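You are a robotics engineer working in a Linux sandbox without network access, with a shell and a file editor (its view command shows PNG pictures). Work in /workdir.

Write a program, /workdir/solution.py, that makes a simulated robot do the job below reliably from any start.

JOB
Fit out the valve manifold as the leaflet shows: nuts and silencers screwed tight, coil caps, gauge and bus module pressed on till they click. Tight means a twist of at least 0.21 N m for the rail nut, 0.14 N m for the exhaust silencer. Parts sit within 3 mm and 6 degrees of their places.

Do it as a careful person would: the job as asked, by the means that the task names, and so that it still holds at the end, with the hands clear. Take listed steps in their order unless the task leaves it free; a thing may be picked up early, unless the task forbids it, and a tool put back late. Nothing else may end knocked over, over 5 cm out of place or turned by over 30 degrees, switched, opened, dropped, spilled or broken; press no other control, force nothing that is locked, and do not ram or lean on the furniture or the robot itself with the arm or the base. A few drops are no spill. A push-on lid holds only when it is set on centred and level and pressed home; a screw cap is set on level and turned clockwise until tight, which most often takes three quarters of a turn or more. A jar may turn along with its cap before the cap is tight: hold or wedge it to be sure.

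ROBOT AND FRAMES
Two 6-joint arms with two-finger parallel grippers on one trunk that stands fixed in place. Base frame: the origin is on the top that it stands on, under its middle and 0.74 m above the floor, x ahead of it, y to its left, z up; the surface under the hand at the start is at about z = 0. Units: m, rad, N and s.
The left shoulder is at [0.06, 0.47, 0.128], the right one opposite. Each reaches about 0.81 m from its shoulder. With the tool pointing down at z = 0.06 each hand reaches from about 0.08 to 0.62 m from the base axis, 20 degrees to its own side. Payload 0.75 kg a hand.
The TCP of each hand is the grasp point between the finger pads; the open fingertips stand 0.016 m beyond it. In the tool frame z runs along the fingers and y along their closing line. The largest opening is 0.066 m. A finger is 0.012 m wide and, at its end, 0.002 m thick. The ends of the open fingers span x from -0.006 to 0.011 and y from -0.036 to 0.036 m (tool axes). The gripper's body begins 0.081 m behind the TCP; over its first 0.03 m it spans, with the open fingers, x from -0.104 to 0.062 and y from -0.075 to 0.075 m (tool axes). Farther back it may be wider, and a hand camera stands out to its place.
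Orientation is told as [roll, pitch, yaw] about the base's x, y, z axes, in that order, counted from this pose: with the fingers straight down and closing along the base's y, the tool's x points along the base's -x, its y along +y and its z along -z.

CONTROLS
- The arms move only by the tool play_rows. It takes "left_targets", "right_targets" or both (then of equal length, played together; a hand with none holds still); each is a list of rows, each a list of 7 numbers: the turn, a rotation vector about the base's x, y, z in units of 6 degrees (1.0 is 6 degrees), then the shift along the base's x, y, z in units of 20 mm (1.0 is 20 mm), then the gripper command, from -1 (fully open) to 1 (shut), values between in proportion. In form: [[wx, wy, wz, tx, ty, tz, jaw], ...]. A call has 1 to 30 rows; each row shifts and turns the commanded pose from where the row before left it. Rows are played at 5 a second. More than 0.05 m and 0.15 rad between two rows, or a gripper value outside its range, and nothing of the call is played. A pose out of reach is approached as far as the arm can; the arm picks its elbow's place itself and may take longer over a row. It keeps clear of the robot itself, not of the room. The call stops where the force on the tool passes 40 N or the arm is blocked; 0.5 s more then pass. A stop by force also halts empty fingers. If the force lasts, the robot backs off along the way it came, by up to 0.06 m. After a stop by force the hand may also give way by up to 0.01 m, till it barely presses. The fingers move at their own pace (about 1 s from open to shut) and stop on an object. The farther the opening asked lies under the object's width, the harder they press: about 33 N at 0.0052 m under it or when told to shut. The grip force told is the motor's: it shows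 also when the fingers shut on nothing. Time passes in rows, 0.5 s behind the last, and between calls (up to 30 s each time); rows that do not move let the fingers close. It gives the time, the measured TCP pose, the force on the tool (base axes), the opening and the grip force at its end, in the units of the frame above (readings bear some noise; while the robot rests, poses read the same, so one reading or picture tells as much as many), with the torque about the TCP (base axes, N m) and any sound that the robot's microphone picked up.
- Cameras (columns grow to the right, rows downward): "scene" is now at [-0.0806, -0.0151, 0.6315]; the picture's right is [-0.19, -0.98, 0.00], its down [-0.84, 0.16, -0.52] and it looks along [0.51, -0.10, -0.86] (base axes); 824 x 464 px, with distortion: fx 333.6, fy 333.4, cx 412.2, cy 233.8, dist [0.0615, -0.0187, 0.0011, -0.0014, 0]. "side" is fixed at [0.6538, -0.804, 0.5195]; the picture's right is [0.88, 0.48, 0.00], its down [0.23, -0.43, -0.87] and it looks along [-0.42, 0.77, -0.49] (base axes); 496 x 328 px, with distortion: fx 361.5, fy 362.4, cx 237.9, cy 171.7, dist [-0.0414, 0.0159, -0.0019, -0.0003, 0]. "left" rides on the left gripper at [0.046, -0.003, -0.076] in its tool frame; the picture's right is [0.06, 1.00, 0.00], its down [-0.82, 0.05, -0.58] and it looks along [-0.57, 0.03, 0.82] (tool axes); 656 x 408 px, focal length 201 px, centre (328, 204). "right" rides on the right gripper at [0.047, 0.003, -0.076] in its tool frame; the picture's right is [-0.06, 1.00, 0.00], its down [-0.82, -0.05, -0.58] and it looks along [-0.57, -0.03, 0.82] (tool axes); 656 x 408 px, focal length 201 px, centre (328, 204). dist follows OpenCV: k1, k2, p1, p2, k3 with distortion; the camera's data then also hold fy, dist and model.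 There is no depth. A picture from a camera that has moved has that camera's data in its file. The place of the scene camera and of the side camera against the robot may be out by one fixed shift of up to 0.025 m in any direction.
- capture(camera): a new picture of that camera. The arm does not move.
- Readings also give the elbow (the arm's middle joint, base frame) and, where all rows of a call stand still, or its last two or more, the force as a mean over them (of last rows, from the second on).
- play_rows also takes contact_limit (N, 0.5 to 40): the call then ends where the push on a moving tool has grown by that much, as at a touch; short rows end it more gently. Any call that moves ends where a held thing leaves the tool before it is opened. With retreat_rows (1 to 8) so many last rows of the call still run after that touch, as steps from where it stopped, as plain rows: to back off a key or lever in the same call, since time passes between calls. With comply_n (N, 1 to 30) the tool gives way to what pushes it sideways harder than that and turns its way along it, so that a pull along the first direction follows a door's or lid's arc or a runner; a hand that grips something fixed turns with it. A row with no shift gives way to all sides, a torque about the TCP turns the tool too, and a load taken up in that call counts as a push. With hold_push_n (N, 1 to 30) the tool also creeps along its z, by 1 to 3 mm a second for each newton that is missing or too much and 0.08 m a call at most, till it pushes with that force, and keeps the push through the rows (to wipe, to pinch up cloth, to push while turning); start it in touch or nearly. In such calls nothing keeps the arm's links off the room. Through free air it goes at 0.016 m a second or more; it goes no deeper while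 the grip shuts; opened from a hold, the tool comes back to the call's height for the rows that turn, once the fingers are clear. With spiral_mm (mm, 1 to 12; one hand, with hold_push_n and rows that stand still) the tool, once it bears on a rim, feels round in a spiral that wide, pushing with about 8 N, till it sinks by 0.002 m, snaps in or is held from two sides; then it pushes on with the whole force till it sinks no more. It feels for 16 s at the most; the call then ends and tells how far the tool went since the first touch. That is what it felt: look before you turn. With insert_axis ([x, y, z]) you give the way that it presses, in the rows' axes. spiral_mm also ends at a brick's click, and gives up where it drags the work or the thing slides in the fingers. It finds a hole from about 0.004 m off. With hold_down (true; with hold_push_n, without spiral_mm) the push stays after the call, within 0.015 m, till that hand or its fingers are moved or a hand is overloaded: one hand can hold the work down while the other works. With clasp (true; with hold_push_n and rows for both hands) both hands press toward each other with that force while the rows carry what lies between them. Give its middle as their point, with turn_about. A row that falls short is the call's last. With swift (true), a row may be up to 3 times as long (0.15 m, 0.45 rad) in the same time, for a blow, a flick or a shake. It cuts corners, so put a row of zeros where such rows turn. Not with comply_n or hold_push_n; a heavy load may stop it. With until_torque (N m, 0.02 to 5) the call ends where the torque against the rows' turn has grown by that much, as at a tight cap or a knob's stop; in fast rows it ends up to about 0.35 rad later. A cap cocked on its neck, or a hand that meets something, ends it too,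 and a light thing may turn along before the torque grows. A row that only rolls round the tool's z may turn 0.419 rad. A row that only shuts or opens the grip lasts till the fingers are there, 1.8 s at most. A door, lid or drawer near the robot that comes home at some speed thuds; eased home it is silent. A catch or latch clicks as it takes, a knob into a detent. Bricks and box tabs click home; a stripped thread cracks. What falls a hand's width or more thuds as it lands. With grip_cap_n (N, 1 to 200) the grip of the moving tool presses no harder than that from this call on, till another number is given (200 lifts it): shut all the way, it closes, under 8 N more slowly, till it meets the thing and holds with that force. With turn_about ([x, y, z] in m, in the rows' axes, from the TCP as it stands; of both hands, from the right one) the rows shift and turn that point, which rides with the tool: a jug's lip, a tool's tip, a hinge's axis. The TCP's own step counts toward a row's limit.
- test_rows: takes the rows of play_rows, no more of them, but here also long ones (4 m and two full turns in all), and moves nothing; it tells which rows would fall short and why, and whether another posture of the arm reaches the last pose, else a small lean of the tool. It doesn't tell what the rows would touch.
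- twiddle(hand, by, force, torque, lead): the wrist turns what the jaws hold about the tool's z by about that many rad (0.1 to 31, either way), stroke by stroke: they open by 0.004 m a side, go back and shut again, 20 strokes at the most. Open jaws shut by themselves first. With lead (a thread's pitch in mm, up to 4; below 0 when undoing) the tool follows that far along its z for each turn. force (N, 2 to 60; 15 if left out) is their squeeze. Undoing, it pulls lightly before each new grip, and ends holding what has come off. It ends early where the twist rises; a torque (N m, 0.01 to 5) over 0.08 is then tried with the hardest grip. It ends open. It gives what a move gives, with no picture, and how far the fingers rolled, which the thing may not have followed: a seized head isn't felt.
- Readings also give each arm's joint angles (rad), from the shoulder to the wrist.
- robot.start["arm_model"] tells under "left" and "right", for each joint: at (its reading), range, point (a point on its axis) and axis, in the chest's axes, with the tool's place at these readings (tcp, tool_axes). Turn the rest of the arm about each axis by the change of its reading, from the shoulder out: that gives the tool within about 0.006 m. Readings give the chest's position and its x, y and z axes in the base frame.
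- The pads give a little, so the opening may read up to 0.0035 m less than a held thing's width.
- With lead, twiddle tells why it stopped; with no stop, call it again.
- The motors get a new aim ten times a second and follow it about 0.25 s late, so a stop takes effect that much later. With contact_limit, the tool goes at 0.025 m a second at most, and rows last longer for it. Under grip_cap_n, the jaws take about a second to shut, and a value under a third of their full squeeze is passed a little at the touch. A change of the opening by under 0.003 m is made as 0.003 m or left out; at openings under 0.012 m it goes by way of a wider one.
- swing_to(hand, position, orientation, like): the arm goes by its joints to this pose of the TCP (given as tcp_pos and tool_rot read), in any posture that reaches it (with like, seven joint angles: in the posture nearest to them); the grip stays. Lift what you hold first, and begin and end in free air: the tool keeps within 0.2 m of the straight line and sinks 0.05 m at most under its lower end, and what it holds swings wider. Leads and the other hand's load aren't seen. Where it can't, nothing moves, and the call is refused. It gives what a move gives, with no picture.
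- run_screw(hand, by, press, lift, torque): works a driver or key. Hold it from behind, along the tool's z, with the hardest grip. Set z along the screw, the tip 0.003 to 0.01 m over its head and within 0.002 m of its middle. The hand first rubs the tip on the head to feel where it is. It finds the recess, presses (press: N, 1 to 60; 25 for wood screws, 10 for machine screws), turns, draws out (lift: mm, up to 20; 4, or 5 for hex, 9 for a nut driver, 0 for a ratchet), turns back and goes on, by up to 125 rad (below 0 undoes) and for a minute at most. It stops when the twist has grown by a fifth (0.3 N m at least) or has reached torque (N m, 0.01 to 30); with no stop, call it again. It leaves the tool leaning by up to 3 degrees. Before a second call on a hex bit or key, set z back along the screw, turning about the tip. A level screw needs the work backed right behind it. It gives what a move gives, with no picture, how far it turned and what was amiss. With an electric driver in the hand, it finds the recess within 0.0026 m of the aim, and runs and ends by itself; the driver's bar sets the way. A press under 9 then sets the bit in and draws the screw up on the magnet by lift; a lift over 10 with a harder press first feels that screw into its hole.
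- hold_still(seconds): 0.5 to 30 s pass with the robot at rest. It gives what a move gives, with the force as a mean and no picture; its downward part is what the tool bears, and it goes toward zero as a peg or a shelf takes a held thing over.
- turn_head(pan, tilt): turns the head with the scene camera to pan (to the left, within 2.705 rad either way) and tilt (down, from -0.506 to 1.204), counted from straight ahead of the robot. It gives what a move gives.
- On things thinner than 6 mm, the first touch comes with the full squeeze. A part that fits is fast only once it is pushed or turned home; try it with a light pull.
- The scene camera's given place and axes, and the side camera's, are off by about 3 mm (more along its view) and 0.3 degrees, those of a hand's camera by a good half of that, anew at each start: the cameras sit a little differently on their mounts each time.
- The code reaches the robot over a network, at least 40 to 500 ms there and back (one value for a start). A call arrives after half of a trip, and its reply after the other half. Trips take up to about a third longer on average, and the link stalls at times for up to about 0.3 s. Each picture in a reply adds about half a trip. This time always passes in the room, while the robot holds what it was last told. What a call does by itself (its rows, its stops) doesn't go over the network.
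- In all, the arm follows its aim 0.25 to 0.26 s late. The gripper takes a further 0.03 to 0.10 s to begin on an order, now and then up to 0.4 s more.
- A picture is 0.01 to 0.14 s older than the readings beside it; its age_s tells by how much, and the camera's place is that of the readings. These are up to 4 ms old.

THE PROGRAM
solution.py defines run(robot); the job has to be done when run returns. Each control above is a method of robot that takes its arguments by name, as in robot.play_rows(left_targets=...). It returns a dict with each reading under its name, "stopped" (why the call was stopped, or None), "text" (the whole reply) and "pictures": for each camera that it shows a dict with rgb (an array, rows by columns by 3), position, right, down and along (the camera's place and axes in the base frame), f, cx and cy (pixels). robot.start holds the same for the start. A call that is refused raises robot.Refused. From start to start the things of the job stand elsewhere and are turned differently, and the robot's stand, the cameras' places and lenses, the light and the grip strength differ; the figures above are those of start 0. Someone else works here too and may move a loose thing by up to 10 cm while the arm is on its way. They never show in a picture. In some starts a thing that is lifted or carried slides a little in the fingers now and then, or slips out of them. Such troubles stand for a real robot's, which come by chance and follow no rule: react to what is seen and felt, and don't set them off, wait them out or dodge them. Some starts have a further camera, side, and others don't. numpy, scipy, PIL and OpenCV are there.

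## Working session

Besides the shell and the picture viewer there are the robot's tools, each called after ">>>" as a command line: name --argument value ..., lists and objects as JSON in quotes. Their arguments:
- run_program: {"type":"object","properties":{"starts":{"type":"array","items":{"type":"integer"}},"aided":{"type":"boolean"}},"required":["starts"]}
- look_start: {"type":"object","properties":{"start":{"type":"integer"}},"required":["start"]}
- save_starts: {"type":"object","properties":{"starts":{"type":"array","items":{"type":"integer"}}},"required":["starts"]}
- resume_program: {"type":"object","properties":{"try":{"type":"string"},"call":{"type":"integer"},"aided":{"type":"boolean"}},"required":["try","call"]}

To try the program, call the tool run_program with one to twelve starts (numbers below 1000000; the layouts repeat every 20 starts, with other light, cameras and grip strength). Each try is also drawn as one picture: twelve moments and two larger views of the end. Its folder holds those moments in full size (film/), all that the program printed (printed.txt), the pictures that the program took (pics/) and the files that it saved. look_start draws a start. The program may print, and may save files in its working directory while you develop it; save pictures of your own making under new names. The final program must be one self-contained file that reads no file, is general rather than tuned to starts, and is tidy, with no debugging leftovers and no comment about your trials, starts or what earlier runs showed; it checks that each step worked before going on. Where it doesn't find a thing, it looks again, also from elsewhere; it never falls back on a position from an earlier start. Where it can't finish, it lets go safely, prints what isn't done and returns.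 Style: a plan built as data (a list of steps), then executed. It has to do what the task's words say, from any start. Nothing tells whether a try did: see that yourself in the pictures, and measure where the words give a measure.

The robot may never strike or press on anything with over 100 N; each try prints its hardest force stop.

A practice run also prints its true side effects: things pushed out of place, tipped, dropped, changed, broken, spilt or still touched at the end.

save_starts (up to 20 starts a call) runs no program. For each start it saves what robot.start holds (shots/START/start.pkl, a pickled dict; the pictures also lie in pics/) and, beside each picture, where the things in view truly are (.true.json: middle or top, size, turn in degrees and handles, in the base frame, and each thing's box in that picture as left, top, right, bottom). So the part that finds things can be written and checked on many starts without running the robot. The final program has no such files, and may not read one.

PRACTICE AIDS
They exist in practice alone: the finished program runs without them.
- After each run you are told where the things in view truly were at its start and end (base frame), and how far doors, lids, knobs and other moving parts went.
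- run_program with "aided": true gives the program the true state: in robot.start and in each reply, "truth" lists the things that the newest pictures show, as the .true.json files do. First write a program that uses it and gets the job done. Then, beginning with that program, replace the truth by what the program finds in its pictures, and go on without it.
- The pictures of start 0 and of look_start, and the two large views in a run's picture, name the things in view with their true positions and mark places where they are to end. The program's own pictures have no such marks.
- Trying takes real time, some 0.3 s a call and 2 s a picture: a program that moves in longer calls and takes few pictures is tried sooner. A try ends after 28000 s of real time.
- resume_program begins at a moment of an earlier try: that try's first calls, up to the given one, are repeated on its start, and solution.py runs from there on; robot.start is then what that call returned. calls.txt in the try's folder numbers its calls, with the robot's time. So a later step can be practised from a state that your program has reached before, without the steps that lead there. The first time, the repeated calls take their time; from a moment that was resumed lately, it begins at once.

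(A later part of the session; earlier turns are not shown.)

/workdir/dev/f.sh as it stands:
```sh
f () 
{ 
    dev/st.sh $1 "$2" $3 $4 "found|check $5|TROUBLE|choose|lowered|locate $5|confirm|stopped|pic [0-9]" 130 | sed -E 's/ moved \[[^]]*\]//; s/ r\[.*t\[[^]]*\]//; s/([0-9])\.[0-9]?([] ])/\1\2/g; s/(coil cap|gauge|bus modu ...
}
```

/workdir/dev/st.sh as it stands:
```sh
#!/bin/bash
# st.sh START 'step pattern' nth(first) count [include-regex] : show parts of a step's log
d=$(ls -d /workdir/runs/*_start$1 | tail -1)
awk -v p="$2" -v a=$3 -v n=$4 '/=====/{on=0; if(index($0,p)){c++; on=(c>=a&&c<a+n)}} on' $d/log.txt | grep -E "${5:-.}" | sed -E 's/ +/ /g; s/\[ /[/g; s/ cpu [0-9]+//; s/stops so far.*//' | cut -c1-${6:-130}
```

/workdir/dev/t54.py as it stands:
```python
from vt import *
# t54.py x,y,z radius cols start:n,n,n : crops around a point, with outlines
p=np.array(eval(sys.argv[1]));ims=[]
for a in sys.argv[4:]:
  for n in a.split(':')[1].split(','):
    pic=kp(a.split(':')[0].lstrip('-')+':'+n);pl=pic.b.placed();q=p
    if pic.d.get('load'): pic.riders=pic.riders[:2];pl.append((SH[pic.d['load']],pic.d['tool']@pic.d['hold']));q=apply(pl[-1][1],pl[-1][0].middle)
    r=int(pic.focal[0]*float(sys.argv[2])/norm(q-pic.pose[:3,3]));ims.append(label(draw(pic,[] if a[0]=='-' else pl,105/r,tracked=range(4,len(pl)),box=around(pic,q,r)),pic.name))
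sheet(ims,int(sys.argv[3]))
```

View /workdir/v/a.png

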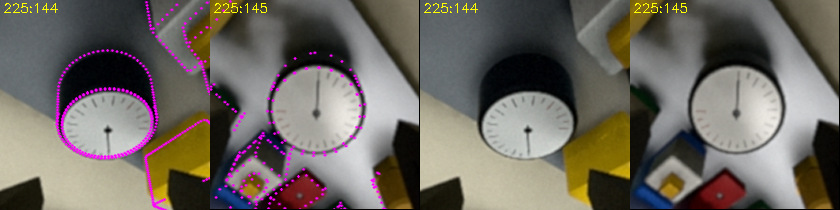

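```bash
cd /workdir; diff -rq bak/src030 src; source dev/f.sh; echo "--- 229 silencer"; f 229 'set on exhaust silencer' 1 3 exhaust | head -40; echo "--- 229 bus"; f 229 'press on bus' 2 4 bus | head -40
```

```text
Files bak/src030/h_grasp.py and src/h_grasp.py differ
Files bak/src030/i_handling.py and src/i_handling.py differ
Files bak/src030/j_fitting.py and src/j_fitting.py differ
--- 229 silencer
  choose left cost 0 exhaust 1 [457 186 -1] slant 0
113  check exhaust silencer 0.94 d=0.14 [457 185 -1] lean 0
117  lowered exhaust silencer False ([0.379, 0.052, 0.05], 128.0, 14, [0.024, 0.076])
121  lowered exhaust silencer False ([0.377, 0.054, 0.051], 129.0, 7, [0.026, 0.076])
121 1145 l n2 hold_push_n=6 spiral_mm=3 insert_axis=[0, 0, -1] [369 58 53] F [4 -6 2] Mz -0.05 op 20.9/28 the left tool wen
122  lowered exhaust silencer False ([0.377, 0.055, 0.046], 150.0, 0, [0.023, 0.07])
126  lowered exhaust silencer False ([0.376, 0.057, 0.051], 154.0, 27, [0.022, 0.079])
127  lowered exhaust silencer False ([0.372, 0.061, 0.047], 161.0, 47, [0.02, 0.074])
131  lowered exhaust silencer True ([0.372, 0.063, 0.048], 161.0, 48, [0.021, 0.075])
132  locate exhaust silencer 0.38 ([0.383, 0.052, 0.039], -109.0, 93, [0.026, 0.051])
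132  check exhaust silencer 0.92 d=0.15 [384 38 -1] lean 0
132  confirm exhaust 1 False
132 TROUBLE the exhaust silencer does not sit right on exhaust 1
133  locate exhaust silencer 0.50 ([0.383, 0.052, 0.039], -109.0, 93, [0.026, 0.051])
133  choose left cost 2 exhaust 1 [314 -86 -1] slant 15
134  check exhaust silencer 0.92 d=0.14 [315 -86 -1] lean 0
138  lowered exhaust silencer False ([0.374, 0.06, 0.067], 5.0, 21, [0.039, 0.094])
142  lowered exhaust silencer False ([0.374, 0.06, 0.067], 4.0, 20, [0.039, 0.094])
143  lowered exhaust silencer False ([0.373, 0.059, 0.066], -1.0, 14, [0.039, 0.093])
147  lowered exhaust silencer False ([0.378, 0.053, 0.064], 0.0, 1, [0.04, 0.088])
147 1308 l n2 hold_push_n=6 spiral_mm=4 insert_axis=[0, 0, -1] [363 50 65] F [2 -4 2] Mz -0.03 op 19.4/27 the left tool wen
148  lowered exhaust silencer False ([0.368, 0.051, 0.052], -1.0, 14, [0.025, 0.078])
152  lowered exhaust silencer True ([0.377, 0.055, 0.046], -2.0, 0, [0.023, 0.07])
153  locate exhaust silencer 0.78 ([0.377, 0.055, 0.046], -2.0, 0, [0.023, 0.07])
153  confirm exhaust 1 True
153 set on exhaust silencer (exhaust 2): no exhaust silencer was found that can be gripped
153 TROUBLE no exhaust silencer was found that can be gripped
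--- 229 bus
181  locate 0.01
182  found 0.66 [481 294 39] lean 172
183  check 0.78 d=0.17 [480 297 40 ] lean 173
183  choose left cost 7 the table [480 297 40 ] slant 43
184  check 0.65 d=0.14 [465 306 21] lean 78
185  check 0.61 d=0.13 [479 301 37] lean 176
186  check 0.45 d=0.11 [479 301 37] lean 175
186 TROUBLE the is not where it was
188  found 0.73 [467 300 16] lean 84
189  check 0.66 d=0.17 [475 298 38] lean 174
189  choose left cost 7 the table [475 298 38] slant 40
190  check 0.62 d=0.12 [478 294 39] lean 175
190 TROUBLE the fingers missed the bus module
190  choose left cost 8 the table [478 294 39] slant 48
191  check 0.44 d=0.12 [480 302 38] lean 173
191 TROUBLE the is not where it was
193  found 0.79 [476 295 40] lean 177
194  check 0.75 d=0.17 [477 297 41] lean 178
194  choose left cost 7 the table [477 297 41] slant 59
195  check 0.36 d=0.11 [495 288 20] lean 88
195 TROUBLE the is not where it was
```

```bash
cd /workdir && source dev/f.sh; echo "--- 219 cap"; f 219 'press on coil cap' 1 12 'xxx' | grep -v "lowered True" | head -60; echo "--- 228 rail"; dev/st.sh 228 'set on clamp rail' 1 3 'choose|TROUBLE|stopped|left the|pick miss|lowered|sight|load' 210 | head -30
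```

```text
--- 219 cap
  choose right cost 2 coil 1 [215 -200 -0] slant 15
171 TROUBLE the slipped out of the fingers
173  found 0.78 [241 36 86] lean 113
173  choose right cost 2 coil 1 [351 -123 -0] slant 8
178  confirm coil 1 True
178  choose right cost 10 coil 2 [188 -308 -0] slant 38
183  lowered False ([0.231, 0.052, 0.079], 1.0, 3, [0.066, 0.092])
187  lowered False ([0.23, 0.052, 0.078], 0.0, 3, [0.065, 0.091])
187 1539 r n2 hold_push_n=6 spiral_mm=3 insert_axis=[0, 0, -1] [224 45 81] F [-0 7 3] Mz -0.10 op 17.2/34 the right tool we
188 1543 r n2 [225 44 81] F [0 5 2] Mz 0.13 op 17.2/33 stopped in row 2 (right hand): the force on the tool passed its limi
189  confirm coil 2 True
190  choose right cost 1 coil 3 [34 -106 -0] slant 15
195  lowered False ([0.231, 0.017, 0.079], -1.0, 1, [0.066, 0.091])
199  lowered False ([0.23, 0.017, 0.078], 0.0, 1, [0.065, 0.09])
199 1619 r n2 hold_push_n=6 spiral_mm=3 insert_axis=[0, 0, -1] [229 12 78] F [0 -2 2] Mz 0.05 op 17.2/33 the right tool wen
200  lowered False ([0.23, 0.017, 0.072], 0.0, 1, [0.059, 0.084])
203 TROUBLE the has shifted too far in the fingers
208  choose right cost 1 coil 3 [440 -439 -3] slant 0
213  confirm coil 3 True
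213  choose right cost 1 coil 5 [68 -311 -0] slant 15
218  confirm coil 5 True
218  choose left cost 15 the table [241 36 86] slant 9
219 TROUBLE the can't be gripped as planned
219  choose right cost 7 coil 6 [233 81 58] slant 11
224  lowered False ([0.229, -0.085, 0.078], -179.0, 2, [0.065, 0.09])
228 1805 r n2 [230 -89 79] F [1 1 -1] Mz 0.07 op 17.2/32 stopped in row 2 (right hand): the force on the tool passed its li
229  confirm coil 6 True
230 1822 r n2 [231 -90 98] F [-1 -2 -0] Mz -0.01 op 0.0/0 stopped in row 2 (right hand): the force on the tool passed its lim
231  confirm coil 6 True
231 TROUBLE the does not click
233  confirm coil 6 True
233 TROUBLE the does not click
235  confirm coil 6 True
235 TROUBLE the does not click
236 1876 r n2 [231 -90 99] F [0 -1 -1] Mz 0.01 op 0.0/0 stopped in row 2 (right hand): the force on the tool passed its limi
237  confirm coil 6 True
237 TROUBLE the does not click
238 1894 r n2 [231 -89 99] F [-1 -2 -1] Mz 0.00 op 0.0/0 stopped in row 2 (right hand): the force on the tool passed its li
239  confirm coil 6 True
239 TROUBLE the does not click
--- 228 rail
 choose right cost 3.2 the studs [512.1 -37.6 -0.7] slant 15
 pick miss [0. 0.4 0. ] cost 2.3
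629.7 r n30 [408.6 -60.8 134.8] F [2. 4. 0.] Mz -0.79 op 31.0/32 stopped in row 21 (right hand): the force on the tool passed its limit at 40 N (the readings are from after the stop); the commanded pose is now 
set on clamp rail (the studs): the right arm was stopped on its way
TROUBLE the right arm was stopped on its way
634.2 r n0 [410.6 -58.8 159.4] F [20. 18. 9.] Mz 0.17 op 0.0/26 heard: thud stopped (right hand): the held thing left the tool; the commanded pose is now the measured one
TROUBLE the clamp rail slipped out of the fingers
 choose left cost 4.6 the studs [456.4 8.4 -0.7] slant 17
 pick miss [-0.6 -0. -1.4] cost 4.4
751.0 l n10 [432.9 22.4 132.5] F [-12. 13. -5.] Mz 0.05 op 0.0/26 stopped in row 6 (left hand): the held thing left the tool; the commanded pose is now the measured one
TROUBLE the clamp rail slipped out of the fingers
```

```bash
cd /workdir && OMP_NUM_THREADS=1 python dev/t54.py .478,.297,.02 .055 6 229:114,116,117,118,121,123,126,128,131 -229:131 229:183,184,186,190,191 -229:184,186,191; dev/st.sh 229 'set on exhaust silencer' 1 1 'load|hover|lowered|down|hand' 125 | head -48
```

```text
 hand sup 0.98 ext 134 innov [0.3 0.1 -0. ] [0. -1. -0.4] sd [2.5 2.9 3.1]
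 hand sup 0.94 ext 119 innov [0.5 0.2 0.1] [0.1 -0.8 -0.4] sd [4.3 1.3 3.2]
 load sup 0.95>0.95 ext 72 change [0.5 -0.2 0.1] [-0.4 -0.3 -1.4]
 hand sup 0.93 ext 112 innov [0.4 0.6 0.2] [0.2 -1.4 -0.3] sd [3.6 1.1 3.2]
 load sup 0.95>0.95 ext 74 change [0.2 -0.3 0.1] [-0. -0.2 -0.2]
 hand sup 0.90 ext 114 innov [0.3 1.1 0.1] [0.6 -0.7 0.5] sd [3.1 0.9 3.3]
 load sup 0.95>0.95 ext 74 change [0.1 0. 0.1] [0.1 -0.1 -0. ]
 hover r[-0.2 0.2 0.1] t[0.2 -0.2 12.1] slant 1
 down r[0.2 -0. 0.1] t[0.9 -0.3 8.3] to 8.0
 down r[0.7 0.1 0.1] t[0.6 1.6 7.7] to 4.8
 down r[1.2 0.1 -0.1] t[0.2 3.7 6.7] to 1.7
 hand sup 0.90 ext 89 innov [0.4 1.9 0.3] [1.1 -0.9 1.4] sd [3. 1.8 3.6]
 load sup 0.54>0.97 ext 64 change [0.4 13. 0.1] [5. 0.1 -1.8]
 lowered exhaust silencer False r[-11.8 -0.3 -0.1] t[0.2 -1.4 8.4] ([0.379, 0.052, 0.05], 128.0, 14, [0.024, 0.076])
 hand sup 0.95 ext 102 innov [0.1 0.7 0.1] [0.2 -0.6 0. ] sd [2.1 1.2 1.8]
 load sup 0.98>0.98 ext 64 change [0.1 0.6 0.1] [-0.5 -0. 0.6]
 hand sup 0.97 ext 95 innov [0.2 0.4 0.2] [0.2 -0.3 -0.1] sd [2.2 1.2 2.4]
 load sup 0.98>0.98 ext 64 change [0.1 0.3 0.1] [0.1 -0.1 0.1]
 hand sup 0.94 ext 96 innov [0.2 0.4 0.1] [-0.2 -0.2 -0.2] sd [1.9 1. 2.2]
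 load sup 0.97>0.97 ext 64 change [0.1 0.1 0.1] [0.1 -0. 0. ]
 hover r[-0.2 -0. -0.2] t[0.1 -0.3 10.9] slant 14
 down r[0. -0. 0.2] t[0.3 -0.1 8.5] to 8.0
 down r[0.2 0. -0.3] t[0.1 0.8 8.1] to 4.8
 hand sup 0.98 ext 82 innov [-0. 0.7 -0. ] [0.2 -0.4 0.9] sd [1.7 0.8 2.5]
 load sup 0.83>0.83 ext 64 change [-0. -0. -0.] [-0. 0. -0.]
 lowered exhaust silencer False r[0.2 0. -0.3] t[0.1 0.8 8.1] ([0.377, 0.054, 0.051], 129.0, 7, [0.026, 0.076])
1145.4 l n2 hold_push_n=6 spiral_mm=3 insert_axis=[0, 0, -1] [369.5 58.5 53.1] F [4. -6. 2.] Mz -0.05 op 20.9/28 the left too
 hand sup 0.95 ext 89 innov [-0.1 0.4 0.1] [-0.1 -0.3 0.5] sd [1.6 0.6 2.7]
 load sup 0.53>0.92 ext 76 change [-0.4 -23.6 0.1] [-17.7 0.3 -2.8]
 lowered exhaust silencer False r[24. 0.5 -1.1] t[-0.5 15.3 7. ] ([0.377, 0.055, 0.046], 150.0, 0, [0.023, 0.07])
 hand sup 0.91 ext 90 innov [0.2 0.7 0.1] [0.7 -0.5 0.4] sd [3.2 2.3 2.1]
 load sup 0.92>0.92 ext 77 change [-0.3 1.6 0. ] [0.8 0.2 0.5]
 hand sup 0.94 ext 84 innov [-0.2 -0.1 -0. ] [-0.2 0.2 -0.3] sd [10.1 6.9 12.4]
 load sup 0.92>0.92 ext 77 change [-0.5 1.8 -0.1] [0.9 0.4 0.5]
 hand sup 0.92 ext 95 innov [0.5 1.7 0.3] [1.2 -0.9 1.1] sd [4.2 1.4 4.5]
 load sup 0.92>0.92 ext 76 change [-0.2 0.4 -0. ] [0.1 0.1 0.2]
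 hover r[0.2 -0.1 0.1] t[-0. 0.2 12.1] slant 6
 down r[-0.1 0.2 0. ] t[-0.8 -0.2 7.5] to 8.0
 down r[0.2 0.1 0.1] t[-0.7 1. 7.1] to 4.8
 down r[0.7 0.1 0.1] t[-0.8 2.6 6.3] to 1.7
 hand sup 0.91 ext 94 innov [0.4 1.6 0.2] [0.7 -1. 1.6] sd [2.9 1.2 4.3]
 load sup 0.38>0.90 ext 74 change [-0.5 -1.1 -0.2] [-4.8 0.1 2.3]
 lowered exhaust silencer False r[1.9 0.7 0.2] t[-1. 7.2 3.6] ([0.376, 0.057, 0.051], 154.0, 27, [0.022, 0.079])
 hand sup 0.94 ext 127 innov [0.4 1. 0.3] [0.9 0.4 0.7] sd [2. 0.6 3.2]
 load sup 0.52>0.70 ext 66 change [-0.5 -0.3 -0.1] [-3.1 0. 2.4]
 lowered exhaust silencer False r[1.9 0.5 -0.4] t[2.1 4.6 -2.8] ([0.372, 0.061, 0.047], 161.0, 47, [0.02, 0.074])
 hand sup 0.82 ext 137 innov [0.4 1.3 0.2] [1. -0.5 1.9] sd [6.4 1.4 4.6]
 load sup 0.66>0.66 ext 72 change [-0.2 0.3 -0.1] [1.2 0.1 -0.4]
```

View /workdir/v/a.png

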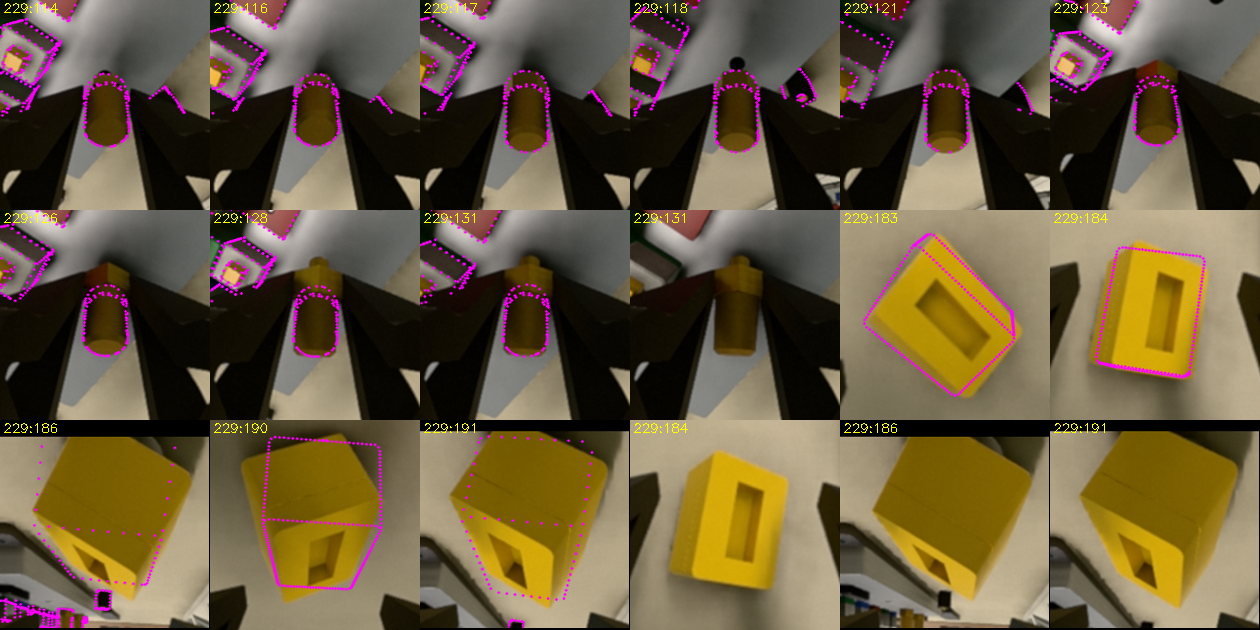

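```bash
cd /workdir && ls && wc -l src/*.py
```

```text
bak
build.py
crop.py
dev
mont.py
pics
runs
shots
solution.py
src
start0
v
   104 src/a_geometry.py
   151 src/b_solids.py
   199 src/c_shapes.py
   350 src/d_vision.py
   363 src/e_arm.py
   255 src/f_search.py
   255 src/g_bench.py
   206 src/h_grasp.py
   337 src/i_handling.py
   202 src/j_fitting.py
    72 src/k_plan.py
  2494 total
```

```bash
cd /workdir && cat src/a_geometry.py src/b_solids.py src/c_shapes.py
```

```text
"""Fits out the valve manifold as its leaflet shows.

The arms' readings are too coarse for the fits, so the hand cameras guide every grasp and every
insertion: models of the manifold and the parts are matched to the edges in each picture.
PLAN, at the end, lists the steps; run() carries them out and checks each before the next.
"""
import os; os.environ["OMP_NUM_THREADS"] = os.environ["OPENBLAS_NUM_THREADS"] = "1"  # DEV
import itertools
from collections import Counter
from dataclasses import dataclass, replace
from functools import cached_property

import cv2
import numpy as np
from scipy.spatial import ConvexHull

cv2.setNumThreads(1)

# ------------------------------------------------------------------------------------ geometry

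MM = 1e-3
DEG = np.pi / 180
UP = np.array([0.0, 0.0, 1.0])
DOWNWARD = np.diag([-1.0, 1.0, -1.0])
norm = np.linalg.norm


def unit(v):
    return v / np.maximum(norm(v, axis=-1, keepdims=True), 1e-12)


def rot(vector):
    return cv2.Rodrigues(np.array(vector, float))[0]


def rotvec(R):
    axis = np.array([R[2, 1] - R[1, 2], R[0, 2] - R[2, 0], R[1, 0] - R[0, 1]]) / 2
    cosine = (np.trace(R[:3, :3]) - 1) / 2
    if cosine < -0.99:
        return cv2.Rodrigues(np.array(R[:3, :3]))[0].ravel()
    return unit(axis) * np.arctan2(norm(axis), cosine)


def rot_x(a):
    return rot([a, 0, 0])


def rot_y(a):
    return rot([0, a, 0])


def rot_z(a):
    return rot([0, 0, a])


def rot_between(a, b):
    """The least turn that takes direction a to direction b."""
    axis = np.cross(a, b)
    return rot(unit(axis) * np.arctan2(norm(axis), np.dot(a, b)))


def pose(R=np.eye(3), p=(0, 0, 0)):
    T = np.eye(4)
    T[:3, :3], T[:3, 3] = R, p
    return T


def shift(x=0.0, y=0.0, z=0.0):
    return pose(p=(x, y, z))


def inverse(T):
    return pose(T[:3, :3].T, -T[:3, :3].T @ T[:3, 3])


def apply(T, points):
    return np.asarray(points) @ T[:3, :3].T + T[:3, 3]


def nudge(twist, centre):
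    """The motion that turns by twist[:3] about centre and shifts by twist[3:]."""
    R = rot(twist[:3])
    return pose(R, centre - R @ centre + twist[3:])


def twist_between(A, B):
    """The twist about A's origin that takes pose A to pose B."""
    return np.r_[rotvec(B[:3, :3] @ A[:3, :3].T), B[:3, 3] - A[:3, 3]]


def blend(A, B, share):
    return nudge(share * twist_between(A, B), A[:3, 3]) @ A


def heading(T):
    return np.arctan2(T[1, 0] - T[0, 1], T[0, 0] + T[1, 1])


def lean(T):
    return np.arccos(np.clip(T[2, 2], -1, 1))


def wrap(angle, period=2 * np.pi):
    return (angle + period / 2) % period - period / 2


# -------------------------------------------------------------------------------------- solids

# How each colour mostly looks and how it looks in other light, each as a mean and a spread in
# (red over green, blue over green, brightness). These are logarithms against the colour of the
# table; the first two level off for strong colours.
PALETTE = {
    "table": ((0.0, -0.02, -0.18), (0.035, 0.05, 0.3), (0.04, -0.16, -0.95), (0.04, 0.11, 0.33)),
    "metal": ((-0.06, 0.12, -0.25), (0.04, 0.05, 0.45), (-0.04, 0.08, -1.1), (0.16, 0.13, 0.4)),
    "white": ((-0.04, 0.06, -0.35), (0.05, 0.065, 0.45), (-0.03, -0.01, -1.1), (0.13, 0.14, 0.3)),
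    "slate": ((-0.04, 0.1, -0.8), (0.045, 0.08, 0.38), (0.02, -0.08, -1.65), (0.08, 0.18, 0.4)),
    "black": ((-0.03, 0.0, -1.8), (0.13, 0.2, 0.42), (0.0, 0.05, -1.15), (0.06, 0.1, 0.3)),
    "red": ((0.56, 0.0, -1.0), (0.12, 0.12, 0.5), (0.38, -0.05, -0.8), (0.12, 0.14, 0.45)),
    "maroon": ((0.45, 0.02, -2.0), (0.2, 0.1, 0.35), (0.0, 0.13, -0.8), (0.08, 0.06, 0.5)),
    "blue": ((-0.33, 0.39, -0.95), (0.14, 0.09, 0.45), (-0.15, 0.35, -0.5), (0.08, 0.08, 0.35)),
    "green": ((-0.46, -0.26, -1.1), (0.13, 0.13, 0.5), (-0.4, -0.28, -1.9), (0.13, 0.15, 0.35)),
    "brass": ((0.11, -0.54, -0.7), (0.045, 0.11, 0.42), (0.09, -0.35, -0.5), (0.05, 0.11, 0.4)),
    "yellow": ((0.065, -0.58, -0.45), (0.045, 0.11, 0.42), (0.06, -0.35, -0.6), (0.05, 0.12, 0.5)),
}
PALETTE["steel"] = PALETTE["metal"]
PALETTE["chrome"] = PALETTE["yellow"][:2] + PALETTE["metal"][2:]
COLOUR = {name: index for index, name in enumerate(PALETTE)}
MAX_FACES = 26


class Solid:
    """The convex hull of some corners (given in mm), with points spread along its edges.

    tracked tells how much its edges count in a picture, from not at all to fully.
    """

    def __init__(self, corners, colour, spacing=1.6, tracked=1.0):
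        self.corners = np.array(corners, float) * MM
        self.colour = COLOUR[colour]
        self.middle = (self.corners.min(0) + self.corners.max(0)) / 2
        self.radius = norm(self.corners - self.middle, axis=1).max()
        hull = ConvexHull(self.corners)
        _, first, face = np.unique(hull.equations.round(5) + 0.0, axis=0, return_index=True,
                                   return_inverse=True)
        face = face.ravel()
        self.planes = hull.equations[first]
        self.edges = np.zeros((0, 4, 3))
        for a, neighbours in enumerate(hull.neighbors if tracked else []):
            for opposite, b in enumerate(neighbours):
                if face[a] < face[b]:
                    start, end = self.corners[np.delete(hull.simplices[a], opposite)]
                    self.add_edge(start, end, self.planes[[face[a], face[b]], :3], spacing * MM)
        self.edges[:, 1] *= tracked

    def add_edge(self, start, end, normals, spacing):
        """Each row of edges holds a point, the stretch it stands for and both faces' normals."""
        length = norm(end - start)
        if length > 0.75 * MM:
            count = max(1, round(length / spacing))
            step = (end - start) / count
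            rows = [[start + (k + 0.5) * step, step, *normals] for k in range(count)]
            self.edges = np.concatenate([self.edges, rows])


def block(x, y, z, colour, cut=0.0, **options):
    """A box over the ranges x, y and z; cut takes off its upright corners."""
    outline = {(a + da * dx, b + db * dy) for a, da in zip(x, (cut, -cut))
               for b, db in zip(y, (cut, -cut)) for dx, dy in ((1, 0), (0, 1))}
    return Solid([(*xy, h) for xy in sorted(outline) for h in z], colour, **options)


def drum(radius, z, colour, at=(0, 0), sides=24, top=None, **options):
    """An upright cylinder or cone; with six sides, radius is half the width across the flats."""
    angles = (np.arange(sides) + 0.5) * 2 * np.pi / sides
    stretch = np.cos(np.pi / sides) ** (-1 if sides == 6 else -2 / 3)
    ring = np.c_[np.cos(angles), np.sin(angles)] * stretch
    rings = zip((radius, top or radius), z)
    return Solid([(*(at + r * xy), h) for r, h in rings for xy in ring], colour, **options)


def both(half, middle=0.0):
    return middle - half, middle + half


class Shape:
    """A rigid thing made of solids, packed into arrays."""

    def __init__(self, *solids):
        self.solids = solids
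        self.planes = np.array([np.resize(s.planes, (MAX_FACES, 4)) for s in solids])
        self.middles = np.array([s.middle for s in solids])
        self.radii = np.array([s.radius for s in solids])
        self.colours = np.array([s.colour for s in solids])
        self.corners = np.concatenate([s.corners for s in solids])
        self.edges = np.concatenate([s.edges for s in solids])
        self.sharp = np.einsum("ij,ij->i", self.edges[:, 2], self.edges[:, 3]) < 0.3
        self.low, self.high = self.corners.min(0), self.corners.max(0)
        self.middle = (self.low + self.high) / 2
        self.radius = norm(self.corners - self.middle, axis=1).max()

    def edges_facing(self, eye):
        """Indices of the outline and the creases that face an eye in the shape's frame."""
        view = eye - self.edges[:, 0]
        a, b = (np.einsum("ij,ij->i", view, self.edges[:, k]) > 0 for k in (2, 3))
        return np.flatnonzero((a != b) | (a & self.sharp))

    def distance(self, points):
        """A lower bound on how far each point, in the shape's frame, lies outside it."""
        heights = self.planes[:, :, :3] @ points.T + self.planes[:, :, 3:]
        return heights.max(1).min(0)


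def gap_to(points, placed, margins=0.0, enough=0.05):
    """How near any of the points comes to any of the (shape, pose) pairs, up to enough."""
    gap, margins = enough, np.broadcast_to(margins, len(points))
    for shape, T in placed:
        local = (points - T[:3, 3]) @ T[:3, :3]
        outside = np.maximum(shape.low - local, local - shape.high).max(1)
        near = outside - margins < gap
        if near.any():
            gap = min(gap, (shape.distance(local[near]) - margins[near]).min())
    return gap


def cast(placed, eye, rays):
    """Where unit rays from eye first meet one of the (shape, pose) pairs.

    Gives each ray's range, colour, face normal and index into placed (-1 for none).
    """
    normals, gaps, middles = [], [], []
    for shape, T in placed:
        normals.append(shape.planes[:, :, :3] @ T[:3, :3].T)
        gaps.append(shape.planes[:, :, 3] + normals[-1] @ (eye - T[:3, 3]))
        middles.append(apply(T, shape.middles) - eye)
    normals, gaps, middles = (np.concatenate(a).astype("f4") for a in (normals, gaps, middles))
    radii = np.concatenate([shape.radii for shape, _ in placed])
    colours = np.concatenate([shape.colours for shape, _ in placed])
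    owners = np.concatenate([[k] * len(shape.radii) for k, (shape, _) in enumerate(placed)])
    rays = rays.astype("f4")
    tangent = (middles ** 2).sum(1) - radii ** 2
    ray, solid = np.nonzero(rays @ middles.T > np.where(tangent > 0, np.abs(tangent) ** 0.5, -9))
    slope = (normals[solid] @ rays[ray, :, None])[:, :, 0]
    reach = -gaps[solid] / np.where(slope == 0, 1e-12, slope)
    entries = np.where(slope < 0, reach, -np.inf)
    face = entries.argmax(1)
    entry = entries[np.arange(len(face)), face]
    hits = np.flatnonzero((entry > 0) & (entry < np.where(slope >= 0, reach, np.inf).min(1)))
    hits = hits[np.argsort(-entry[hits])]
    ranges, normal = np.full(len(rays), np.inf), np.tile(UP, (len(rays), 1))
    colour, owner = np.full(len(rays), COLOUR["table"]), np.full(len(rays), -1)
    ranges[ray[hits]] = entry[hits]
    normal[ray[hits]] = normals[solid[hits], face[hits]]
    colour[ray[hits]] = colours[solid[hits]]
    owner[ray[hits]] = owners[solid[hits]]
    return ranges, colour, normal, owner


# -------------------------------------------------------------------------------------- shapes

# The manifold's frame: x runs from station 1 to station 6, y to the back, z up from the table.
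STATIONS = [(34 * k - 85, -24) for k in range(6)]
STUDS = [(-122, -37), (122, -37)]
PORTS = [(-22, 38), (45, 38), (110, 38)]
CONNECTOR = (-100, 38)
RACK_HOLES = [(227.3, 61.5), (287.2, 61.5), (355, 61.5)]
DECK, RACK_TOP = 28, 14


def manifold_shape():
    def above(low, high):
        return DECK + low, DECK + high

    solids = [block(both(145), (-72, 74), (8, DECK), "metal", spacing=4),
              block(both(163.3), (-72, 74), (0, 8), "slate", cut=3, tracked=0),
              block(both(16.8, CONNECTOR[0]), both(6.8, CONNECTOR[1]), above(0, 7.7), "black")]
    for x, y in STATIONS:
        gasket = block(both(9.2, x), both(24.65, y), above(0, 0.4), "black", cut=1.2, spacing=2.5)
        solids += [gasket, block(both(2.5, x), both(15, y), above(0, 5), "metal", tracked=0),
                   block(both(6, x), (-83, -72), (12, 24), "brass", tracked=0)]
    for at in STUDS:
        solids += [drum(6, above(0, 31.5), "metal", at, sides=6, tracked=0),
                   drum(4, above(31.5, 58), "metal", at, sides=8, tracked=0)]
    solids += [drum(5.3, above(0, 0.05), "black", at, sides=16) for at in PORTS]
    return Shape(*solids)


def leaflet_shape():
    """The leaflet on its stand, with its two darkest pictures; the origin is mid lower edge."""
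    def slab(outline, colour, depths):
        corners = np.array([(*xy, depth) for xy in outline for depth in depths])
        return Solid(corners @ rot_x(60 * DEG).T, colour, spacing=6)

    return Shape(slab(itertools.product(both(211), (0, 302)), "white", (-3, 0)),
                 slab(itertools.product((58, 197), (15, 81)), "slate", (0, 0.2)),
                 slab([(-94, 41), (25, 12), (46, 50), (-70, 74)], "slate", (0, 0.2)),
                 Solid([(x, *yz) for x in both(205) for yz in ((6, 0), (153, 255), (200, 0))],
                       "white", tracked=0))


MANIFOLD, LEAFLET = manifold_shape(), leaflet_shape()
RACK = Shape(block((200.3, 386), (38.5, 84.4), (0, RACK_TOP), "slate", cut=2, spacing=3),
             *(drum(5.8, (RACK_TOP, RACK_TOP + 0.05), "black", at, sides=12) for at in RACK_HOLES))
TRUNK = Shape(drum(52, (0, 35), "slate", sides=12), drum(34, (35, 95), "slate", sides=12),
              Solid([(x - z / 4, y, z) for x in both(17, 16) for y in both(17) for z in (95, 500)],
                    "slate"),
              *(solid for y in (-470, 470) for solid in (
                  drum(104, (0, 22), "black", (60, y), sides=8),
                  drum(68, (22, 85), "black", (60, y), sides=8),
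                  block((-142, 0), both(52, y), (0, 50), "black"))))
WALLS = Shape(block((-800, -690), (-400, 570), (0, 800), "white", tracked=0),
              block((-800, 800), (470, 570), (0, 800), "white", tracked=0))
# The arm's links, each with z along it from its own joint; the hand's is in the tool frame.
LINKS = [Shape(block(both(35), both(55), (-45, 80), "black"),
               block(both(20), both(22), (80, 270), "black"),
               block((-28, 85), both(55), (262, 330), "black")),
         Shape(block(both(28), both(55), (-25, 70), "black"),
               block(both(32), both(32), (70, 330), "black")),
         Shape(block((-40, 72), both(75), (-125, -79), "black"),
               block((-112, -40), both(30), (-138, -74), "black"),
               block((-45, 60), both(36), (-215, -125), "black"))]
HAND_ROOM = Shape(block((-115, 105), both(90), (-230, -70), "black"))


def finger_shape(side):
    """One finger in the tool frame, with the gripper shut."""
    def piece(*levels):
        return Solid([(x, side * y, z) for z, xs, ys in levels for x in xs for y in ys], "black",
                     tracked=0)

    return Shape(piece((16.5, (-5, 6.2), (0, 1.5)), (-44, (-28, 18.5), (5.8, 26.2))),
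                 piece((-38, (-25, 18.5), (5.3, 26)), (-43, (-29, 24.2), (6, 27.5)),
                       (-49, (-31, 26.3), (6.5, 27.5)), (-55, (-29, 24.6), (7, 27.5)),
                       (-59, (-22, 19), (7, 27.5))),
                 piece((-58, (-21, 17.3), (7, 26.5)), (-81, (-21, 17.3), (7, 26.5))))


FINGERS = {side: finger_shape(side) for side in (-1, 1)}


def fingers(tool, opening):
    return [(shape, tool @ shift(y=side * opening / 2)) for side, shape in FINGERS.items()]


def hand_points():
    """Points all over the gripper, the side of the jaw that each moves with, and its margin."""
    points = []
    for z in (16.5, 11, 5, -2, -10, -20, -32, -44, -60):
        share = min((16.5 - z) / 60.5, 1)
        xs = np.linspace(-4.5 - 25 * share, 6 + 15 * share, 3 + int(3.9 * share))
        points += [(x, side * y, z, side, 4 * share) for x in xs for side in (-1, 1)
                   for y in (5.8 * share, 1.8 + 23 * share)]
    body = [*itertools.product(np.linspace(-104, 62, 8), np.linspace(-75, 75, 7), [-81]),
            *((x, y, z) for z in (-115, -160) for x in (-104, -20, 70) for y in (-75, 0, 75))]
    points = np.array(points + [(*point, 0, 10) for point in body], float)
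    return points[:, :3] * MM, np.outer(points[:, 3], [0, 0.5, 0]), points[:, 4] * MM


HAND_POINTS, HAND_SIDES, HAND_MARGINS = hand_points()


@dataclass(eq=False)
class Kind:
    """A kind of part; its frame stands on the middle of its underside.

    folds is how often a full turn about z brings it onto itself, and 24 stands for round.
    grips lists where the pads may go, as (place, closing axis, width, dislike), in mm.
    falls lists the turns about x and y, in degrees, in which it can lie when it isn't upright.
    stem is the length of a stem that keeps it from standing anywhere but in a hole.
    """
    name: str
    count: int
    colour: str
    shape: Shape
    folds: int
    grips: list
    falls: tuple
    stem: float = 0.0

    def level(self, R):
        """Its pose, so turned, on a level top, with its main colour over the origin."""
        main = next(s.middle for s in self.shape.solids if s.colour == COLOUR[self.colour])
        return pose(R, [*-(R @ main)[:2], -(self.shape.corners @ R[2]).min()])

    @cached_property
    def rests(self):
        """The poses in which it can lie on a level top, upright first."""
        return [self.level(rot_x(a * DEG) @ rot_y(b * DEG)) for a, b in ((0, 0), *self.falls)]

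    @cached_property
    def attitudes(self):
        """Poses, turned every way, in which it touches a level top."""
        step = np.pi / 8
        return [self.level(rot_z(yaw) @ rot_y(tilt) @ rot_z(spin))
                for tilt in np.arange(9) * step
                for yaw in np.linspace(0, 2 * np.pi, max(round(16 * np.sin(tilt)), 1), False)
                for spin in np.arange(max(16 // self.folds, 1)) * step]

    def twins(self, T):
        return np.array([T @ pose(rot_z(2 * np.pi * k / self.folds)) for k in range(self.folds)])


ROUND = 24
ANY_FACE = ((0, 90), (0, -90), (90, 0), (-90, 0), (0, 180))


def valve_kind(colour, count):
    shape = Shape(block(both(10), (-26, 4), (0, 33.8), colour),
                  block(both(10), (4, 26), (0, 8.8), colour),
                  block(both(10), (4, 25.9), (8.8, 29.9), "white"),
                  block(both(4.2), both(4.2, 15), (29.9, 38), "brass"))
    grips = [((0, 0, 21), "x", 20, 0), ((0, -13, 21), "x", 20, 0.3), ((0, 13, 20), "x", 20, 0.4),
             ((0, 0, 19), "y", 52, 0.8)]
    return Kind(f"{colour} valve", count, colour, shape, 1, grips, ANY_FACE)


BLUE_VALVE, GREEN_VALVE = valve_kind("blue", 3), valve_kind("green", 2)
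PLATE = Kind("blanking plate", 1, "red",
             Shape(block(both(10), both(26), (0, 8.8), "red"),
                   block(both(9.9), (-24, -2.5), (8.8, 34), "red")),
             1, [((0, -11, 21), "x", 20, 0), ((0, -13, 23), "y", 21.5, 0.8)], ANY_FACE)
RAIL = Kind("clamp rail", 1, "steel",
            Shape(block(both(134), both(8.9), (0, 11.8), "steel", cut=1.2, spacing=3),
                  *(drum(4.6, (11.8, 11.85), "black", (x, 0), sides=12) for x in both(122))),
            2, [((x, 0, 10.5), "y", 18, abs(x) / 50) for x in (0, -25, 25, -50, 50)], ((90, 0),))
RAIL_ENDS = np.outer(both(134), [MM, 0, 0])
NUT = Kind("rail nut", 2, "red",
           Shape(drum(13.9, (5.2, 16), "red"), drum(4.1, (16, 16.05), "maroon", sides=12),
                 drum(8.5, (0.05, 5.2), "red", sides=12, tracked=0),
                 drum(4.1, (0, 0.05), "maroon", sides=12)),
           ROUND, [((0, 0, 11.5), "any", 28, 0)], ((0, 90), (0, 180)))
SILENCER = Kind("exhaust silencer", 2, "brass",
                Shape(drum(4.5, (0, 9), "brass", sides=12, tracked=0),
                      drum(11.7, (9, 21), "brass", sides=12, tracked=0.3),
                      drum(10.6, (21, 45), "brass", top=9.57),
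                      drum(9.55, (45, 47), "brass", top=8)),
                ROUND, [((0, 0, 31), "any", 20.5, 0)], ((0, 92), (0, 180)), 9 * MM)
BUS_MODULE = Kind("bus module", 1, "yellow",
                  Shape(block(both(27.35), both(20.5), (0, 33.1), "yellow", cut=1.5),
                        *(solid for x in both(14.55) for solid in (
                            drum(6.2, (33.1, 41.4), "chrome", (x, 0), sides=12, tracked=0),
                            drum(6.2, (41.4, 41.45), "metal", (x, 0), sides=12),
                            drum(4.1, (41.4, 41.55), "black", (x, 0), sides=12)))),
                  2, [((0, 0, 20), "y", 41, 0), ((0, 0, 20), "x", 54, 0.4)], ANY_FACE[::2])
GAUGE = Kind("gauge", 1, "black",
             Shape(drum(4.5, (0, 10), "brass", sides=12, tracked=0),
                   drum(9.5, (10, 19.8), "brass", sides=12, tracked=0),
                   drum(20.5, (19.8, 37), "black"), drum(18.55, (37, 37.5), "white")),
             ROUND, [((0, 0, 28), "any", 41, 0)], ((0, 51), (0, 90), (0, 180)), 10 * MM)
NEEDLE = 225 * DEG
CAP = Kind("coil cap", 5, "black",
           Shape(block(both(9), both(9), (0, 24.6), "black"),
                 drum(2.9, (24.6, 25.1), "yellow", sides=12)),
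           4, [((0, 0, 15), "y", 18, 0), ((3, 0, 15), "y", 18, 2)], ((0, 90), (0, 180)))
KINDS = [BUS_MODULE, BLUE_VALVE, GREEN_VALVE, PLATE, NUT, SILENCER, CAP, RAIL, GAUGE]
```

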